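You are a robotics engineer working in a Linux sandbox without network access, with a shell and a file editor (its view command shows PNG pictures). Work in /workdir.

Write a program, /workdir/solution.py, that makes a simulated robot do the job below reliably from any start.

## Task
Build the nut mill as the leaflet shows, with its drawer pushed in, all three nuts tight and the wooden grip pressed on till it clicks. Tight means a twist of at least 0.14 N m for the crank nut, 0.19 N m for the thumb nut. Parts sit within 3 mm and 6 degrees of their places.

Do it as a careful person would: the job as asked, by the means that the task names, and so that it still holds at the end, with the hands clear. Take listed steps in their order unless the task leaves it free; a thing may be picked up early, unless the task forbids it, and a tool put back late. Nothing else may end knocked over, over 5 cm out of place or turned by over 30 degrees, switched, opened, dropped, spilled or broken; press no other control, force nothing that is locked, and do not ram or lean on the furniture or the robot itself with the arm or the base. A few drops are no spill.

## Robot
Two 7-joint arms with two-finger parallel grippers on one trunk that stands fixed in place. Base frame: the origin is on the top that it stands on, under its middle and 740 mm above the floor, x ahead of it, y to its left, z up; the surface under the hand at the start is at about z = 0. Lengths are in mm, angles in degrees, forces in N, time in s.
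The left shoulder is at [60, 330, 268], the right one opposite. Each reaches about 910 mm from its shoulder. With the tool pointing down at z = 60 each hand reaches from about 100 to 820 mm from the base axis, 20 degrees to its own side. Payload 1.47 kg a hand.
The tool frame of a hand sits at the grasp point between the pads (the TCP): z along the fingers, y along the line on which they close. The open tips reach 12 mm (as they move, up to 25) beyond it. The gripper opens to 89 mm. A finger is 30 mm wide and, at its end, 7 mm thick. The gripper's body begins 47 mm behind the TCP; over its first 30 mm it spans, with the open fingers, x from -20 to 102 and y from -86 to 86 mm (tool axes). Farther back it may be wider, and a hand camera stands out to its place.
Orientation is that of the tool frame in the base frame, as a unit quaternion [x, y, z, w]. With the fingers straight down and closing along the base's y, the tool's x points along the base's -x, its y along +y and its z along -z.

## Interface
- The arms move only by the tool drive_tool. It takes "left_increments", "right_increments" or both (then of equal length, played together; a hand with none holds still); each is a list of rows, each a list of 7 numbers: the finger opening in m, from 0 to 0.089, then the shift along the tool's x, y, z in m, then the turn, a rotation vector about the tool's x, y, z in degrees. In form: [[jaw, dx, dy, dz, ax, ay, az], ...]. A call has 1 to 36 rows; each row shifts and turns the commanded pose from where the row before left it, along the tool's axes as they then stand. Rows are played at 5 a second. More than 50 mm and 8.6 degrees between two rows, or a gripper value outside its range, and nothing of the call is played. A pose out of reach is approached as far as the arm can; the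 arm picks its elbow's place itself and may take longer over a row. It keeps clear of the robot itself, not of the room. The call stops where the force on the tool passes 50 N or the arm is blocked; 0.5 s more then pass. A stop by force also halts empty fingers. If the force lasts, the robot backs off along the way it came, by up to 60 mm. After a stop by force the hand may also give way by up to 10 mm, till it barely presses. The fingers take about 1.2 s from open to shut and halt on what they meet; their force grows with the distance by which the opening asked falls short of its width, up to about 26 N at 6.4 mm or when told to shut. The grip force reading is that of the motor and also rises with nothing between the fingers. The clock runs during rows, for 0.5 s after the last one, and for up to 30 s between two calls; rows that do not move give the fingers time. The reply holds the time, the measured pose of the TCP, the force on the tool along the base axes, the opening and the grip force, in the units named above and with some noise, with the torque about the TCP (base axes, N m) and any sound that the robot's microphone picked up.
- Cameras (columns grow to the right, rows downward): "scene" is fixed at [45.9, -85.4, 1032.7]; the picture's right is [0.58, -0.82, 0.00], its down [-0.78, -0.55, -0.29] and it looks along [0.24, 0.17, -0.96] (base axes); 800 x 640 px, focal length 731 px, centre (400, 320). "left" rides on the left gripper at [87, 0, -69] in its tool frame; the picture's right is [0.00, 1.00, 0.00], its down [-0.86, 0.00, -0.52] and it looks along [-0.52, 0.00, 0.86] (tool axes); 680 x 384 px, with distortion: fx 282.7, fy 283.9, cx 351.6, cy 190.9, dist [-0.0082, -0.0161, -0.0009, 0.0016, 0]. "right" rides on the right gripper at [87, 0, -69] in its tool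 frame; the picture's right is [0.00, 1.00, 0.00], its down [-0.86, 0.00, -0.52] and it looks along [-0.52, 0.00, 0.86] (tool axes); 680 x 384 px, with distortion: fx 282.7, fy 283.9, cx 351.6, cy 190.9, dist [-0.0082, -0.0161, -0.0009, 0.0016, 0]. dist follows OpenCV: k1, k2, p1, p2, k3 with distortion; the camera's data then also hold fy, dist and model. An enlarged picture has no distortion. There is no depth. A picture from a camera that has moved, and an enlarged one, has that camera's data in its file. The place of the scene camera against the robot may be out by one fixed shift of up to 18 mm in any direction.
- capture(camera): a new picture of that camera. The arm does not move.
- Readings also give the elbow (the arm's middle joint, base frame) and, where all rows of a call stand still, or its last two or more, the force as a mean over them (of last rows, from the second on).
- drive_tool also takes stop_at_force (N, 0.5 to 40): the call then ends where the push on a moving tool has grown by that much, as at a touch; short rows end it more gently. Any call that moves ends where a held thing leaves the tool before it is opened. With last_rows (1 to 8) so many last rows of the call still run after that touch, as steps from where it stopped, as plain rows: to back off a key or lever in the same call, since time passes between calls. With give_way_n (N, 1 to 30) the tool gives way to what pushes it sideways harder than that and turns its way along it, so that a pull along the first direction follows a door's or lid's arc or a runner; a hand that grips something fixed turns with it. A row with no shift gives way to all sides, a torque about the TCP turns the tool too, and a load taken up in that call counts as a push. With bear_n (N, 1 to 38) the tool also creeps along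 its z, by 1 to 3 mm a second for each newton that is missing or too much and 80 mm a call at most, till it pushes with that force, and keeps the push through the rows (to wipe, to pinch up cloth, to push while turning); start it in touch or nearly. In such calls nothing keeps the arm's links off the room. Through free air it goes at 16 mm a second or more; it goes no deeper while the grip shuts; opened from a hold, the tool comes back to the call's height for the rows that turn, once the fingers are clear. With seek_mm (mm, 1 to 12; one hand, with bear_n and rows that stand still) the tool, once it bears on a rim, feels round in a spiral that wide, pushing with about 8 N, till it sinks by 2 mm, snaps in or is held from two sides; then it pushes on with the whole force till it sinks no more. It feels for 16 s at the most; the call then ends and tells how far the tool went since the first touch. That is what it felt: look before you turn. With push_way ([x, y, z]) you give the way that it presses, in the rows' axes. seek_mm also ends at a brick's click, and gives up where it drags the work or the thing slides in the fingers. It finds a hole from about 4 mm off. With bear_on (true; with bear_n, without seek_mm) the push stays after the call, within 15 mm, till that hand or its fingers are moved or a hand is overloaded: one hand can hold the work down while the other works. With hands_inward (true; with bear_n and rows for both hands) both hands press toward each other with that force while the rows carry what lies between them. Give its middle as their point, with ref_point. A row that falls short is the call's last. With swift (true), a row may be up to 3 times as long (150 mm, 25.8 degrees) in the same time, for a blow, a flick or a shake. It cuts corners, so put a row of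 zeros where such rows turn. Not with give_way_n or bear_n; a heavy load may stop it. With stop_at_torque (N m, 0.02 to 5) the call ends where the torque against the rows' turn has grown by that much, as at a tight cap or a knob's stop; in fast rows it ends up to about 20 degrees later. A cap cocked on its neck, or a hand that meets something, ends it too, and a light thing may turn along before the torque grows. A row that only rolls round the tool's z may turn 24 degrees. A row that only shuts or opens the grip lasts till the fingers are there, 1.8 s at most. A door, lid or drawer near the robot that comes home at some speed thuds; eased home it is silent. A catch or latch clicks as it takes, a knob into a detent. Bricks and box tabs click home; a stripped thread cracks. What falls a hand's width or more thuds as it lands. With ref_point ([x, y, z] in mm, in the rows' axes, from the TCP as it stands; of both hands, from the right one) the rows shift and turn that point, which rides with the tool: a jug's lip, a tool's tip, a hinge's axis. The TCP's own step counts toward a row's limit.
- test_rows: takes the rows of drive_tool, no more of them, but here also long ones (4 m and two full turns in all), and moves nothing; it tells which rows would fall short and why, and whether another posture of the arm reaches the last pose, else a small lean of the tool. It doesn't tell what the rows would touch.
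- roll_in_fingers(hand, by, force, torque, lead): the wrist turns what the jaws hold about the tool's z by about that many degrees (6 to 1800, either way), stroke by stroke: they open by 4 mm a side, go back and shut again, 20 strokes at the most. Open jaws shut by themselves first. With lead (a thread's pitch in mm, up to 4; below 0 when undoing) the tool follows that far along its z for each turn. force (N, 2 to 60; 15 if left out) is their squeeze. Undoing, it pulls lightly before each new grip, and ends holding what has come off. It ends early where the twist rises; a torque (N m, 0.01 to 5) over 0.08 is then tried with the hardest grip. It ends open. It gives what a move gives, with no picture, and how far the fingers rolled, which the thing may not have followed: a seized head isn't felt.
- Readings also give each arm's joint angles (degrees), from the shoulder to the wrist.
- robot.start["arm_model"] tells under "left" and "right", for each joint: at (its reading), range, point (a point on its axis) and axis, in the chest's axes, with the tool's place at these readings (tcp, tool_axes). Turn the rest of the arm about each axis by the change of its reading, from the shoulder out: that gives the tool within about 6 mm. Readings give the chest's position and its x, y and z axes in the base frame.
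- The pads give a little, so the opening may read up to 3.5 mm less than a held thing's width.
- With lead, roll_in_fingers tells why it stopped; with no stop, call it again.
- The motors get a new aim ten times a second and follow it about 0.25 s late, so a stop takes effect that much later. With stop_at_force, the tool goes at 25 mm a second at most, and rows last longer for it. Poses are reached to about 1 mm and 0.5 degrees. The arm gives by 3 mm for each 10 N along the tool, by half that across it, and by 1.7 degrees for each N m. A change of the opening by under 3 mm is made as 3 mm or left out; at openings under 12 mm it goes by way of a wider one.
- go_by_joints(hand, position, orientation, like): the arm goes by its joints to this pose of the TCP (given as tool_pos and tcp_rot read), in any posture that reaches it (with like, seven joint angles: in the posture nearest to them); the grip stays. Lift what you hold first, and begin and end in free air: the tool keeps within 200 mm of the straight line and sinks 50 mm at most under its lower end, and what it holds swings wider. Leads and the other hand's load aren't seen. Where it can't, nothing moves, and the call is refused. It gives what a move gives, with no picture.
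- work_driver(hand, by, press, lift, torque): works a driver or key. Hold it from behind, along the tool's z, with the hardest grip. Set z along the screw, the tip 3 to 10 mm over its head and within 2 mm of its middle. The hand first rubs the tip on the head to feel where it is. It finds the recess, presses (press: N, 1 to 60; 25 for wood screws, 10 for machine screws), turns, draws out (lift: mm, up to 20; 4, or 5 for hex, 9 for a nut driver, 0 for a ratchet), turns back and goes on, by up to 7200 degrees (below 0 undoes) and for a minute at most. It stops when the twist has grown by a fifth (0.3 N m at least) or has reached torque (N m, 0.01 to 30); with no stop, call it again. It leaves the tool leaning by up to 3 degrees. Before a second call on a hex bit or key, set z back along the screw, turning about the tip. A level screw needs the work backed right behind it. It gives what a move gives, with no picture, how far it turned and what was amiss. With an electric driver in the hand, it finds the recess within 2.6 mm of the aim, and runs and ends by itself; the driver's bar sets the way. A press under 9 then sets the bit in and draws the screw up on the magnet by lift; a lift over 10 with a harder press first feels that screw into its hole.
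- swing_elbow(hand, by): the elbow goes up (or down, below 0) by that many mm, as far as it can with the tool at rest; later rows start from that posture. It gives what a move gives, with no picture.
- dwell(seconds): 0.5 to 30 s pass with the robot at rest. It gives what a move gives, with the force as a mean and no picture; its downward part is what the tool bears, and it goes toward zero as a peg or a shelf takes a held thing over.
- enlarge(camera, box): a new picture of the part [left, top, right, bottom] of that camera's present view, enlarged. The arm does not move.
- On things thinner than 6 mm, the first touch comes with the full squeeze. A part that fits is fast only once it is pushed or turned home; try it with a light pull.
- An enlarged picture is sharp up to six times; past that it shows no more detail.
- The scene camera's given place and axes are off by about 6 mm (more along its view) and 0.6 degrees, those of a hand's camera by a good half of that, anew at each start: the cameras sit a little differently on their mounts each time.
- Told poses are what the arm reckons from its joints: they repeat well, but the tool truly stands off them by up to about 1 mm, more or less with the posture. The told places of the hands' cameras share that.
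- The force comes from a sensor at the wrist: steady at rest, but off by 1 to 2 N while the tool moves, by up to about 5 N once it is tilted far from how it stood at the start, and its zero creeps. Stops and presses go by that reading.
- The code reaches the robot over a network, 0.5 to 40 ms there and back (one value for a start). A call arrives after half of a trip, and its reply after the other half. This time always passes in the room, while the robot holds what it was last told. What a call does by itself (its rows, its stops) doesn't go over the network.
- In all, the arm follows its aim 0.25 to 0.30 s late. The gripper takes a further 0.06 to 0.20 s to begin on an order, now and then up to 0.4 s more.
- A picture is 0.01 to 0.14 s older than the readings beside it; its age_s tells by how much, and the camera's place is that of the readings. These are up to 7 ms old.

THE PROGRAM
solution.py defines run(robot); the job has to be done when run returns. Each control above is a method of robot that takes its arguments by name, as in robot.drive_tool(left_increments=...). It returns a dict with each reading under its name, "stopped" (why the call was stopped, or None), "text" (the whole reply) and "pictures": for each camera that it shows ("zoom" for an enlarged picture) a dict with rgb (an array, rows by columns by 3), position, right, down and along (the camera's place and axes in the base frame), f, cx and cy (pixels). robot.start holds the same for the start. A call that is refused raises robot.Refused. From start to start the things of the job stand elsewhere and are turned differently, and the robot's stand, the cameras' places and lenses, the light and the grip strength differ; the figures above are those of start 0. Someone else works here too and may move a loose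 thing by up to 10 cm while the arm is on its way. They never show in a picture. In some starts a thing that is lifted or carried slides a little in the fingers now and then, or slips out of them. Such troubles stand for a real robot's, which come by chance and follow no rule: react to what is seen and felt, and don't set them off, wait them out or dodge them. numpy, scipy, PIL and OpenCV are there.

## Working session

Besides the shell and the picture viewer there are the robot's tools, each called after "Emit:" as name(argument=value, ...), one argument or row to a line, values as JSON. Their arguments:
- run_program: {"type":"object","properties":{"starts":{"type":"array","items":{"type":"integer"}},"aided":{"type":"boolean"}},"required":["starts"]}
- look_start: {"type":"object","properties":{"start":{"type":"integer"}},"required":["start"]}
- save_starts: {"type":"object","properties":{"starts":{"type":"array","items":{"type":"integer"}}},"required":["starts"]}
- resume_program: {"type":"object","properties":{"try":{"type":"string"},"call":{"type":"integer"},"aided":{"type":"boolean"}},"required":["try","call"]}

Start 0 reads:
time: 0.0
left_tool_pos: [416.6, 201.3, 280.4]
left_tcp_rot: [0.0, 1.0, 0.001, 0.0]
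left_wrist_force: [0.0, 0.0, 0.0]
left_wrist_torque: [0.0, 0.0, 0.0]
left_opening: 88.8
left_grip_force: 0.1
left_joint angles: [41.8, -20.3, -19.0, 127.4, -6.9, 72.0, -153.9]
left_elbow: [30.0, 379.0, 559.9]
right_tool_pos: [446.6, -122.0, 279.3]
right_tcp_rot: [-0.001, 1.0, 0.0, 0.0]
right_wrist_force: [0.0, 0.0, 0.0]
right_wrist_torque: [0.0, 0.0, 0.0]
right_opening: 88.8
right_grip_force: 0.1
right_joint angles: [41.4, -7.7, -12.4, 116.6, -1.8, 70.9, -150.3]
right_elbow: [76.0, -331.0, 564.8]
chest position: [-0.1, -0.0, 267.8]
chest axes: [[1.0, 0.0004, 0.0], [-0.0004, 1.0, 0.0], [0.0, 0.0, 1.0]]
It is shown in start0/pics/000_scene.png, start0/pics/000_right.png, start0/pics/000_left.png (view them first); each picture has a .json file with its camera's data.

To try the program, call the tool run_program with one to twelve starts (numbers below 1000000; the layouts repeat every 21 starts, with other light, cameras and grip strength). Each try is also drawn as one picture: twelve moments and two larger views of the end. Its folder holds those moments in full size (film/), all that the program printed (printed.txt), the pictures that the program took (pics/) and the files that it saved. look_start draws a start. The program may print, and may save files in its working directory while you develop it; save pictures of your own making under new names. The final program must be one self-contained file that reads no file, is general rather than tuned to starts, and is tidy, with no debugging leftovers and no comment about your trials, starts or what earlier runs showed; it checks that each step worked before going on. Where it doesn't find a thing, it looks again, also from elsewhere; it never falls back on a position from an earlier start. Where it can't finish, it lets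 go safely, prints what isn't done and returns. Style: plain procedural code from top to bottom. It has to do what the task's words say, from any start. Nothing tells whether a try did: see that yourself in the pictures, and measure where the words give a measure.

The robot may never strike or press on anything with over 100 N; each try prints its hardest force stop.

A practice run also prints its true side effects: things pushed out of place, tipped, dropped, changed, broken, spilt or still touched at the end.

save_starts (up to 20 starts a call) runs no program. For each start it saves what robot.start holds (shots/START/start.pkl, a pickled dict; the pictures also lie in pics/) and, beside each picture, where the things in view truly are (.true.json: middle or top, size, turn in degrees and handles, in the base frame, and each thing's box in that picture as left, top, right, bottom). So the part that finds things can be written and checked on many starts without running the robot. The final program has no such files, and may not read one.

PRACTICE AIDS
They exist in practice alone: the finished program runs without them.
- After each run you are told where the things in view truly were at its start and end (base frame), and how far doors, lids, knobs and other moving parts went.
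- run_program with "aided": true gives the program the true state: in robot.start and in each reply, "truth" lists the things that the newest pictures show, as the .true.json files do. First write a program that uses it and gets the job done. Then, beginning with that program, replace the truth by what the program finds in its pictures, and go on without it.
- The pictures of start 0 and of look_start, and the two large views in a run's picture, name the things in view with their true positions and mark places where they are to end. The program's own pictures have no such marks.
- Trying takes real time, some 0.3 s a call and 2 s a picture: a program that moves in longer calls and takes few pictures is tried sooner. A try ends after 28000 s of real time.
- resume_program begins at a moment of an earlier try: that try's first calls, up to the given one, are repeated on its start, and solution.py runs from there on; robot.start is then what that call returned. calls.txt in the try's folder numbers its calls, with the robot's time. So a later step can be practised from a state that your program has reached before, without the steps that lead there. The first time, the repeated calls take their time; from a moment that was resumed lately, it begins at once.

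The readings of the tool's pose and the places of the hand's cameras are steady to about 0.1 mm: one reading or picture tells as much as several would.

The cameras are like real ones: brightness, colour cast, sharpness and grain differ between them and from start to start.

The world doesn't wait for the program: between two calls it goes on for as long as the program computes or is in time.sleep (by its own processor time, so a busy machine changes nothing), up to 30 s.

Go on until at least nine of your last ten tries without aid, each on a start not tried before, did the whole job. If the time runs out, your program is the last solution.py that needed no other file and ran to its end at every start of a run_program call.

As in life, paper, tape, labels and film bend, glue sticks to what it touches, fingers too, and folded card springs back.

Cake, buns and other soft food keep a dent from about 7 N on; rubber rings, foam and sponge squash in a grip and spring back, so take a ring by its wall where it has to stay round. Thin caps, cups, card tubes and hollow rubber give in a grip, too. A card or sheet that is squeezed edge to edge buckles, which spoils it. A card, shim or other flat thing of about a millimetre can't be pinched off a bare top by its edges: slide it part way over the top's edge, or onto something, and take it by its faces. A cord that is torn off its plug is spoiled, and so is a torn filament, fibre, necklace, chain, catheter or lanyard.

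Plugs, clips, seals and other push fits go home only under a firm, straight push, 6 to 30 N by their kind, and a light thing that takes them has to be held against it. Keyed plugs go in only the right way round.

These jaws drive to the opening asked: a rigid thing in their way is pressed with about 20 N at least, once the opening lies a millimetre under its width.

```bash
cd /workdir; ls -laR . | head -50; cat start0/pics/*.json; nproc; free -g; python3 -V
```

```text
.:
total 16
drwxr-xr-x  4 agent agent 4096 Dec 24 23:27 .
drwxr-xr-x 22 root  root  4096 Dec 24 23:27 ..
drwxr-xr-x  2 agent agent 4096 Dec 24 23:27 pics
drwxr-xr-x  3 agent agent 4096 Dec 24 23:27 start0

./pics:
total 8
drwxr-xr-x 2 agent agent 4096 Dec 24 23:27 .
drwxr-xr-x 4 agent agent 4096 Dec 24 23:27 ..

./start0:
total 12
drwxr-xr-x 3 agent agent 4096 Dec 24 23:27 .
drwxr-xr-x 4 agent agent 4096 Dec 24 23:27 ..
drwxr-xr-x 2 agent agent 4096 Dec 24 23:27 pics

./start0/pics:
total 1348
drwxr-xr-x 2 agent agent   4096 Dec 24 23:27 .
drwxr-xr-x 3 agent agent   4096 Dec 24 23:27 ..
-rw-r--r-- 1 agent agent    273 Jan  1  1970 000_left.json
-rw-r--r-- 1 agent agent 319415 Jan  1  1970 000_left.png
-rw-r--r-- 1 agent agent    274 Jan  1  1970 000_right.json
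-rw-r--r-- 1 agent agent 352760 Jan  1  1970 000_right.png
-rw-r--r-- 1 agent agent    195 Jan  1  1970 000_scene.json
-rw-r--r-- 1 agent agent 680552 Jan  1  1970 000_scene.png
{"position": [329.3, 201.4, 349.0], "right": [-0.0003, 1.0, 0.0011], "down": [0.8555, -0.0003, 0.5178], "along": [0.5178, 0.0011, -0.8555], "f": 282.7, "cx": 351.6, "cy": 190.9, "fy": 283.9, "dist": [-0.0082, -0.0161, -0.0009, 0.0016, 0], "model": "radial", "age_s": 0.121}{"position": [360.4, -121.7, 348.4], "right": [-0.0011, 1.0, -0.0008], "down": [0.8558, 0.0014, 0.5173], "along": [0.5173, -0.0001, -0.8558], "f": 282.7, "cx": 351.6, "cy": 190.9, "fy": 283.9, "dist": [-0.0082, -0.0161, -0.0009, 0.0016, 0], "model": "radial", "age_s": 0.12}{"position": [45.9, -85.4, 1032.7], "right": [0.5777, -0.8162, 0.0], "down": [-0.7808, -0.5527, -0.2914], "along": [0.2378, 0.1683, -0.9566], "f": 730.6, "cx": 400.0, "cy": 320.0, "age_s": 0.129}2
               total        used        free      shared  buff/cache   available
Mem:               3           0           3           0           0           3
Swap:              0           0           0
Python 3.13.15
```

View /workdir/start0/pics/000_scene.png

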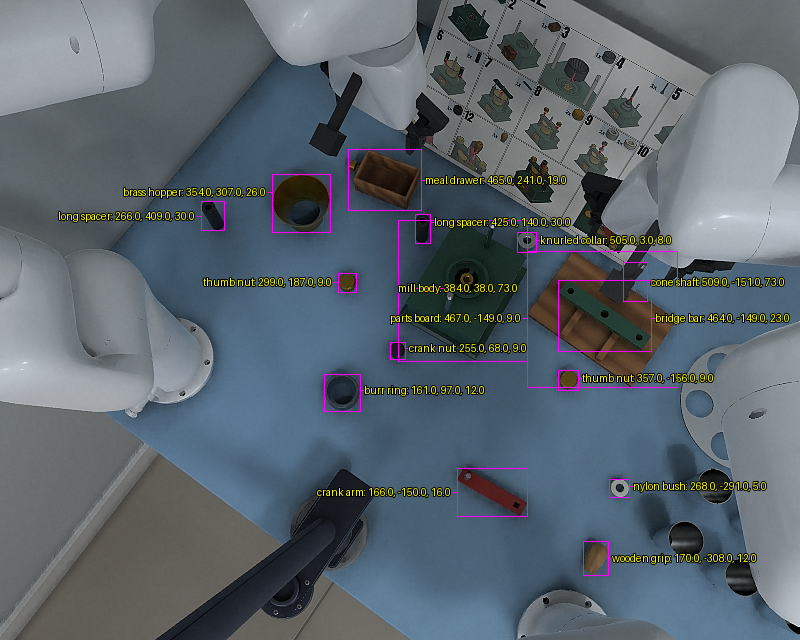

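View /workdir/start0/pics/000_right.png

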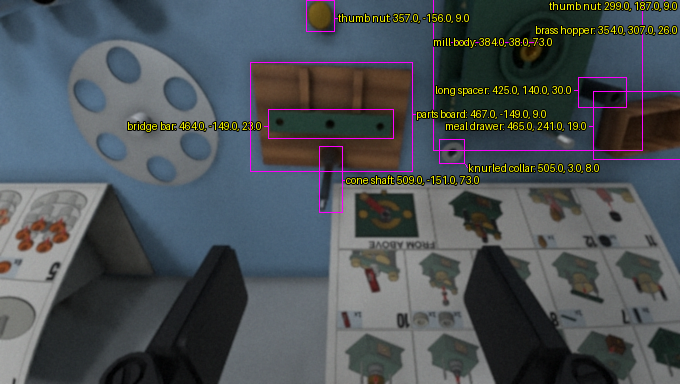

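View /workdir/start0/pics/000_left.png

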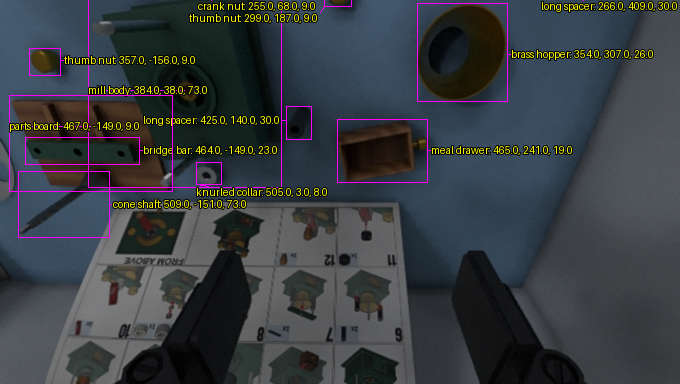

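Emit:
save_starts(
  starts=[0,1,2,3,4,5,6,7,8,9,10,11,12,13,14,15,16,17,18,19],
)

```text
shots/0: start.pkl, pics/000_scene.true.json, pics/000_right.true.json, pics/000_left.true.json
shots/1: start.pkl, pics/000_scene.true.json, pics/000_right.true.json, pics/000_left.true.json
shots/2: start.pkl, pics/000_scene.true.json, pics/000_right.true.json, pics/000_left.true.json
shots/3: start.pkl, pics/000_scene.true.json, pics/000_right.true.json, pics/000_left.true.json
shots/4: start.pkl, pics/000_scene.true.json, pics/000_right.true.json, pics/000_left.true.json
shots/5: start.pkl, pics/000_scene.true.json, pics/000_right.true.json, pics/000_left.true.json
shots/6: start.pkl, pics/000_scene.true.json, pics/000_right.true.json, pics/000_left.true.json
shots/7: start.pkl, pics/000_scene.true.json, pics/000_right.true.json, pics/000_left.true.json
shots/8: start.pkl, pics/000_scene.true.json, pics/000_right.true.json, pics/000_left.true.json
shots/9: start.pkl, pics/000_scene.true.json, pics/000_right.true.json, pics/000_left.true.json
shots/10: start.pkl, pics/000_scene.true.json, pics/000_right.true.json, pics/000_left.true.json
shots/11: start.pkl, pics/000_scene.true.json, pics/000_right.true.json, pics/000_left.true.json
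shots/12: start.pkl, pics/000_scene.true.json, pics/000_right.true.json, pics/000_left.true.json
shots/13: start.pkl, pics/000_scene.true.json, pics/000_right.true.json, pics/000_left.true.json
shots/14: start.pkl, pics/000_scene.true.json, pics/000_right.true.json, pics/000_left.true.json
shots/15: start.pkl, pics/000_scene.true.json, pics/000_right.true.json, pics/000_left.true.json
shots/16: start.pkl, pics/000_scene.true.json, pics/000_right.true.json, pics/000_left.true.json
shots/17: start.pkl, pics/000_scene.true.json, pics/000_right.true.json, pics/000_left.true.json
shots/18: start.pkl, pics/000_scene.true.json, pics/000_right.true.json, pics/000_left.true.json
shots/19: start.pkl, pics/000_scene.true.json, pics/000_right.true.json, pics/000_left.true.json
```

Emit:
look_start(
  start=1,
)

```text
time: 0.0
left_tool_pos: [361.7, 149.7, 318.8]
left_tcp_rot: [0.0, 1.0, 0.0, 0.0]
left_wrist_force: [0.0, 0.0, 0.0]
left_wrist_torque: [0.0, 0.0, 0.0]
left_opening: 88.8
left_grip_force: 0.1
left_joint angles: [45.4, -25.5, -11.7, 126.0, -5.1, 79.1, -144.2]
left_elbow: [12.1, 394.0, 555.0]
right_tool_pos: [353.4, -169.3, 351.5]
right_tcp_rot: [0.0, 1.0, 0.0, 0.0]
right_wrist_force: [0.0, 0.0, 0.0]
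right_wrist_torque: [0.0, 0.0, 0.0]
right_opening: 88.8
right_grip_force: 0.2
right_joint angles: [62.9, -31.5, -24.8, 122.5, -12.7, 86.6, -137.9]
right_elbow: [28.9, -440.0, 543.1]
chest position: [0.1, 0.2, 267.9]
chest axes: [[1.0, 0.0, 0.0], [0.0, 1.0, 0.0], [0.0, 0.0, 1.0]]
pictures: runs/002_start1/pics/000_scene.png, runs/002_start1/pics/000_right.png, runs/002_start1/pics/000_left.png
```

```bash
cd /workdir; cat shots/0/pics/000_scene.true.json; echo; python3 -c "
import pickle
s=pickle.load(open('shots/0/start.pkl','rb'))
for k,v in s.items():
    if k=='pictures':
        for c,p in v.items(): print(c,{a:(b.shape if hasattr(b,'shape') and b.size>10 else b) for a,b in p.items()})
    else: print(k,':',v)
"; pip list 2>/dev/null; ls -R shots/0 runs
```

```text
{"time_s": 0.0, "things": [{"name": "mill body", "centre": [384.0, 38.0, 73.0], "size": [160.0, 130.0, 146.0], "yaw": 4.0, "tilt": 0, "foot_top_z": [0.0, 146.0], "box": [398, 220, 527, 361]}, {"name": "meal drawer", "centre": [465.0, 241.0, 19.0], "size": [55.0, 107.0, 38.0], "yaw": -169.0, "tilt": 0, "foot_top_z": [0.0, 38.0], "box": [348, 149, 421, 210]}, {"name": "burr ring", "centre": [161.0, 97.0, 12.0], "size": [48.0, 48.0, 24.0], "yaw": -43.0, "tilt": 0, "foot_top_z": [0.0, 24.0], "box": [324, 374, 360, 411]}, {"name": "cone shaft", "centre": [509.0, -151.0, 73.0], "size": [29.0, 29.0, 124.0], "yaw": -93.0, "tilt": 0, "foot_top_z": [11.0, 135.0], "box": [623, 262, 647, 301]}, {"name": "brass hopper", "centre": [354.0, 307.0, 26.0], "size": [85.0, 85.0, 52.0], "yaw": -76.0, "tilt": 0, "foot_top_z": [0.0, 52.0], "box": [272, 174, 330, 232]}, {"name": "bridge bar", "centre": [464.0, -149.0, 23.0], "size": [142.0, 24.0, 10.0], "yaw": -93.0, "tilt": 0, "foot_top_z": [18.0, 28.0], "box": [558, 280, 651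, 351]}, {"name": "nylon bush", "centre": [268.0, -291.0, 5.0], "size": [24.0, 23.0, 10.0], "yaw": 171.0, "tilt": 0, "foot_top_z": [0.0, 10.0], "box": [609, 479, 629, 497]}, {"name": "knurled collar", "centre": [505.0, 3.0, 8.0], "size": [28.0, 27.0, 15.0], "yaw": -168.0, "tilt": 0, "foot_top_z": [0.0, 15.0], "box": [517, 232, 536, 252]}, {"name": "crank arm", "centre": [166.0, -150.0, 16.0], "size": [97.0, 20.0, 32.0], "yaw": 95.0, "tilt": 0, "foot_top_z": [0.0, 32.0], "box": [457, 468, 527, 516]}, {"name": "long spacer", "centre": [266.0, 409.0, 30.0], "size": [20.0, 19.0, 60.0], "yaw": 86.0, "tilt": 0, "foot_top_z": [0.0, 60.0], "box": [201, 201, 224, 230]}, {"name": "long spacer", "centre": [425.0, 140.0, 30.0], "size": [20.0, 19.0, 60.0], "yaw": 161.0, "tilt": 0, "foot_top_z": [0.0, 60.0], "box": [415, 214, 430, 243]}, {"name": "wooden grip", "centre": [170.0, -308.0, 12.0], "size": [26.0, 26.0, 40.0], "yaw": -109.0, "tilt": 81, "foot_top_z": [-7.0, 31.0], "box": [583, 541, 608, 575]}, {"name": "crank nut", "centre": [255.0, 68.0, 9.0], "size": [22.0, 22.0, 18.0], "yaw": -21.0, "tilt": 0, "foot_top_z": [0.0, 18.0], "box": [390, 342, 405, 359]}, {"name": "thumb nut", "centre": [357.0, -156.0, 9.0], "size": [26.0, 26.0, 18.0], "yaw": -173.0, "tilt": 0, "foot_top_z": [0.0, 18.0], "box": [558, 370, 578, 390]}, {"name": "thumb nut", "centre": [299.0, 187.0, 9.0], "size": [26.0, 26.0, 18.0], "yaw": 154.0, "tilt": 0, "foot_top_z": [0.0, 18.0], "box": [338, 273, 356, 292]}, {"name": "parts board", "centre": [467.0, -149.0, 9.0], "size": [180.0, 124.0, 18.0], "yaw": -93.0, "tilt": 0, "foot_top_z": [0.0, 18.0], "box": [527, 251, 677, 387]}]}
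stopped : None
text : time: 0.0
left_tool_pos: [416.6, 201.3, 280.4]
left_tcp_rot: [0.0, 1.0, 0.001, 0.0]
left_wrist_force: [0.0, 0.0, 0.0]
left_wrist_torque: [0.0, 0.0, 0.0]
left_opening: 88.8
left_grip_force: 0.1
left_joint angles: [41.8, -20.3, -19.0, 127.4, -6.9, 72.0, -153.9]
left_elbow: [30.0, 379.0, 559.9]
right_tool_pos: [446.6, -122.0, 279.3]
right_tcp_rot: [-0.001, 1.0, 0.0, 0.0]
right_wrist_force: [0.0, 0.0, 0.0]
right_wrist_torque: [0.0, 0.0, 0.0]
right_opening: 88.8
right_grip_force: 0.1
right_joint angles: [41.4, -7.7, -12.4, 116.6, -1.8, 70.9, -150.3]
right_elbow: [76.0, -331.0, 564.8]
chest position: [-0.1, -0.0, 267.8]
chest axes: [[1.0, 0.0004, 0.0], [-0.0004, 1.0, 0.0], [0.0, 0.0, 1.0]]
time : 0.0
left_tool_pos : [416.6, 201.3, 280.4]
left_tcp_rot : [0.0, 1.0, 0.001, 0.0]
left_wrist_force : [0.0, 0.0, 0.0]
left_wrist_torque : [0.0, 0.0, 0.0]
left_opening : 88.8
left_grip_force : 0.1
left_joint angles : [41.8, -20.3, -19.0, 127.4, -6.9, 72.0, -153.9]
left_elbow : [30.0, 379.0, 559.9]
right_tool_pos : [446.6, -122.0, 279.3]
right_tcp_rot : [-0.001, 1.0, 0.0, 0.0]
right_wrist_force : [0.0, 0.0, 0.0]
right_wrist_torque : [0.0, 0.0, 0.0]
right_opening : 88.8
right_grip_force : 0.1
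right_joint angles : [41.4, -7.7, -12.4, 116.6, -1.8, 70.9, -150.3]
right_elbow : [76.0, -331.0, 564.8]
chest position : [-0.1, -0.0, 267.8]
chest axes : [[1.0, 0.0004, 0.0], [-0.0004, 1.0, 0.0], [0.0, 0.0, 1.0]]
scene {'position': array([  45.9,  -85.4, 1032.7]), 'right': array([ 0.5777, -0.8162,  0.    ]), 'down': array([-0.7808, -0.5527, -0.2914]), 'along': array([ 0.2378,  0.1683, -0.9566]), 'f': 730.6, 'cx': 400.0, 'cy': 320.0, 'age_s': 0.129, 'rgb': (640, 800, 3)}
right {'position': array([ 360.4, -121.7,  348.4]), 'right': array([-1.1e-03,  1.0e+00, -8.0e-04]), 'down': array([0.8558, 0.0014, 0.5173]), 'along': array([ 5.173e-01, -1.000e-04, -8.558e-01]), 'f': 282.7, 'cx': 351.6, 'cy': 190.9, 'fy': 283.9, 'dist': array([-0.0082, -0.0161, -0.0009,  0.0016,  0.    ]), 'model': 'radial', 'age_s': 0.12, 'rgb': (384, 680, 3)}
left {'position': array([329.3, 201.4, 349. ]), 'right': array([-3.0e-04,  1.0e+00,  1.1e-03]), 'down': array([ 8.555e-01, -3.000e-04,  5.178e-01]), 'along': array([ 0.5178,  0.0011, -0.8555]), 'f': 282.7, 'cx': 351.6, 'cy': 190.9, 'fy': 283.9, 'dist': array([-0.0082, -0.0161, -0.0009,  0.0016,  0.    ]), 'model': 'radial', 'age_s': 0.121, 'rgb': (384, 680, 3)}
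arm_model : {'left': {'at': [41.81, -20.29, -18.97, 127.41, -6.9, 72.01, -153.92], 'range': [[-175.0, 175.0], [-116.0, 118.0], [-175.0, 175.0], [-3.0, 181.0], [-175.0, 175.0], [-95.0, 178.0], [-175.0, 175.0]], 'point': [[60.0, 330.0, 0.0], [60.0, 330.0, 0.0], [-15.7, 397.7, 274.9], [30.3, 379.4, 292.1], [348.4, 234.2, 259.3], [348.4, 234.2, 259.3], [416.7, 200.9, 162.3]], 'axis': [[0.0, 0.0, -1.0], [0.6666, 0.7454, 0.0], [0.2585, -0.2312, -0.9379], [0.4031, 0.9082, -0.1128], [-0.8544, 0.4176, 0.3093], [0.4395, 0.8982, 0.0015], [-0.0003, -0.0015, 1.0]], 'slides': [False, False, False, False, False, False, False], 'tcp': [416.7, 201.2, 12.5], 'tool_axes': [[-1.0, -0.0002, -0.0003], [-0.0002, 1.0, 0.0015], [0.0003, 0.0015, -1.0]]}, 'right': {'at': [41.45, -7.66, -12.4, 116.61, -1.75, 70.91, -150.32], 'range': [[-175.0, 175.0], [-116.0, 118.0], [-175.0, 175.0], [-3.0, 181.0], [-175.0, 175.0], [-95.0, 178.0], [-175.0, 175.0]], 'point': [[60.0, -330.0, 0.0], [60.0, -330.0, 0.0], [30.7, -355.9, 290.4], [76.3, -330.7, 297.3], [380.5, -159.7, 258.3], [380.5, -159.7, 258.3], [446.5, -122.1, 161.2]], 'axis': [[0.0, 0.0, 1.0], [-0.6619, 0.7496, 0.0], [-0.0999, -0.0883, 0.9911], [-0.4869, 0.873, 0.0286], [0.8206, 0.4684, -0.3275], [-0.4958, 0.8684, -0.0002], [-0.0004, -0.0005, -1.0]], 'slides': [False, False, False, False, False, False, False], 'tcp': [446.4, -122.1, 11.4], 'tool_axes': [[-1.0, -0.0007, 0.0004], [-0.0007, 1.0, -0.0005], [-0.0004, -0.0005, -1.0]]}}
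runs:
002_start1

runs/002_start1:
pics

runs/002_start1/pics:
000_left.json
000_left.png
000_right.json
000_right.png
000_scene.json
000_scene.png

shots/0:
pics
start.pkl

shots/0/pics:
000_left.json
000_left.png
000_left.true.json
000_right.json
000_right.png
000_right.true.json
000_scene.json
000_scene.png
000_scene.true.json
```

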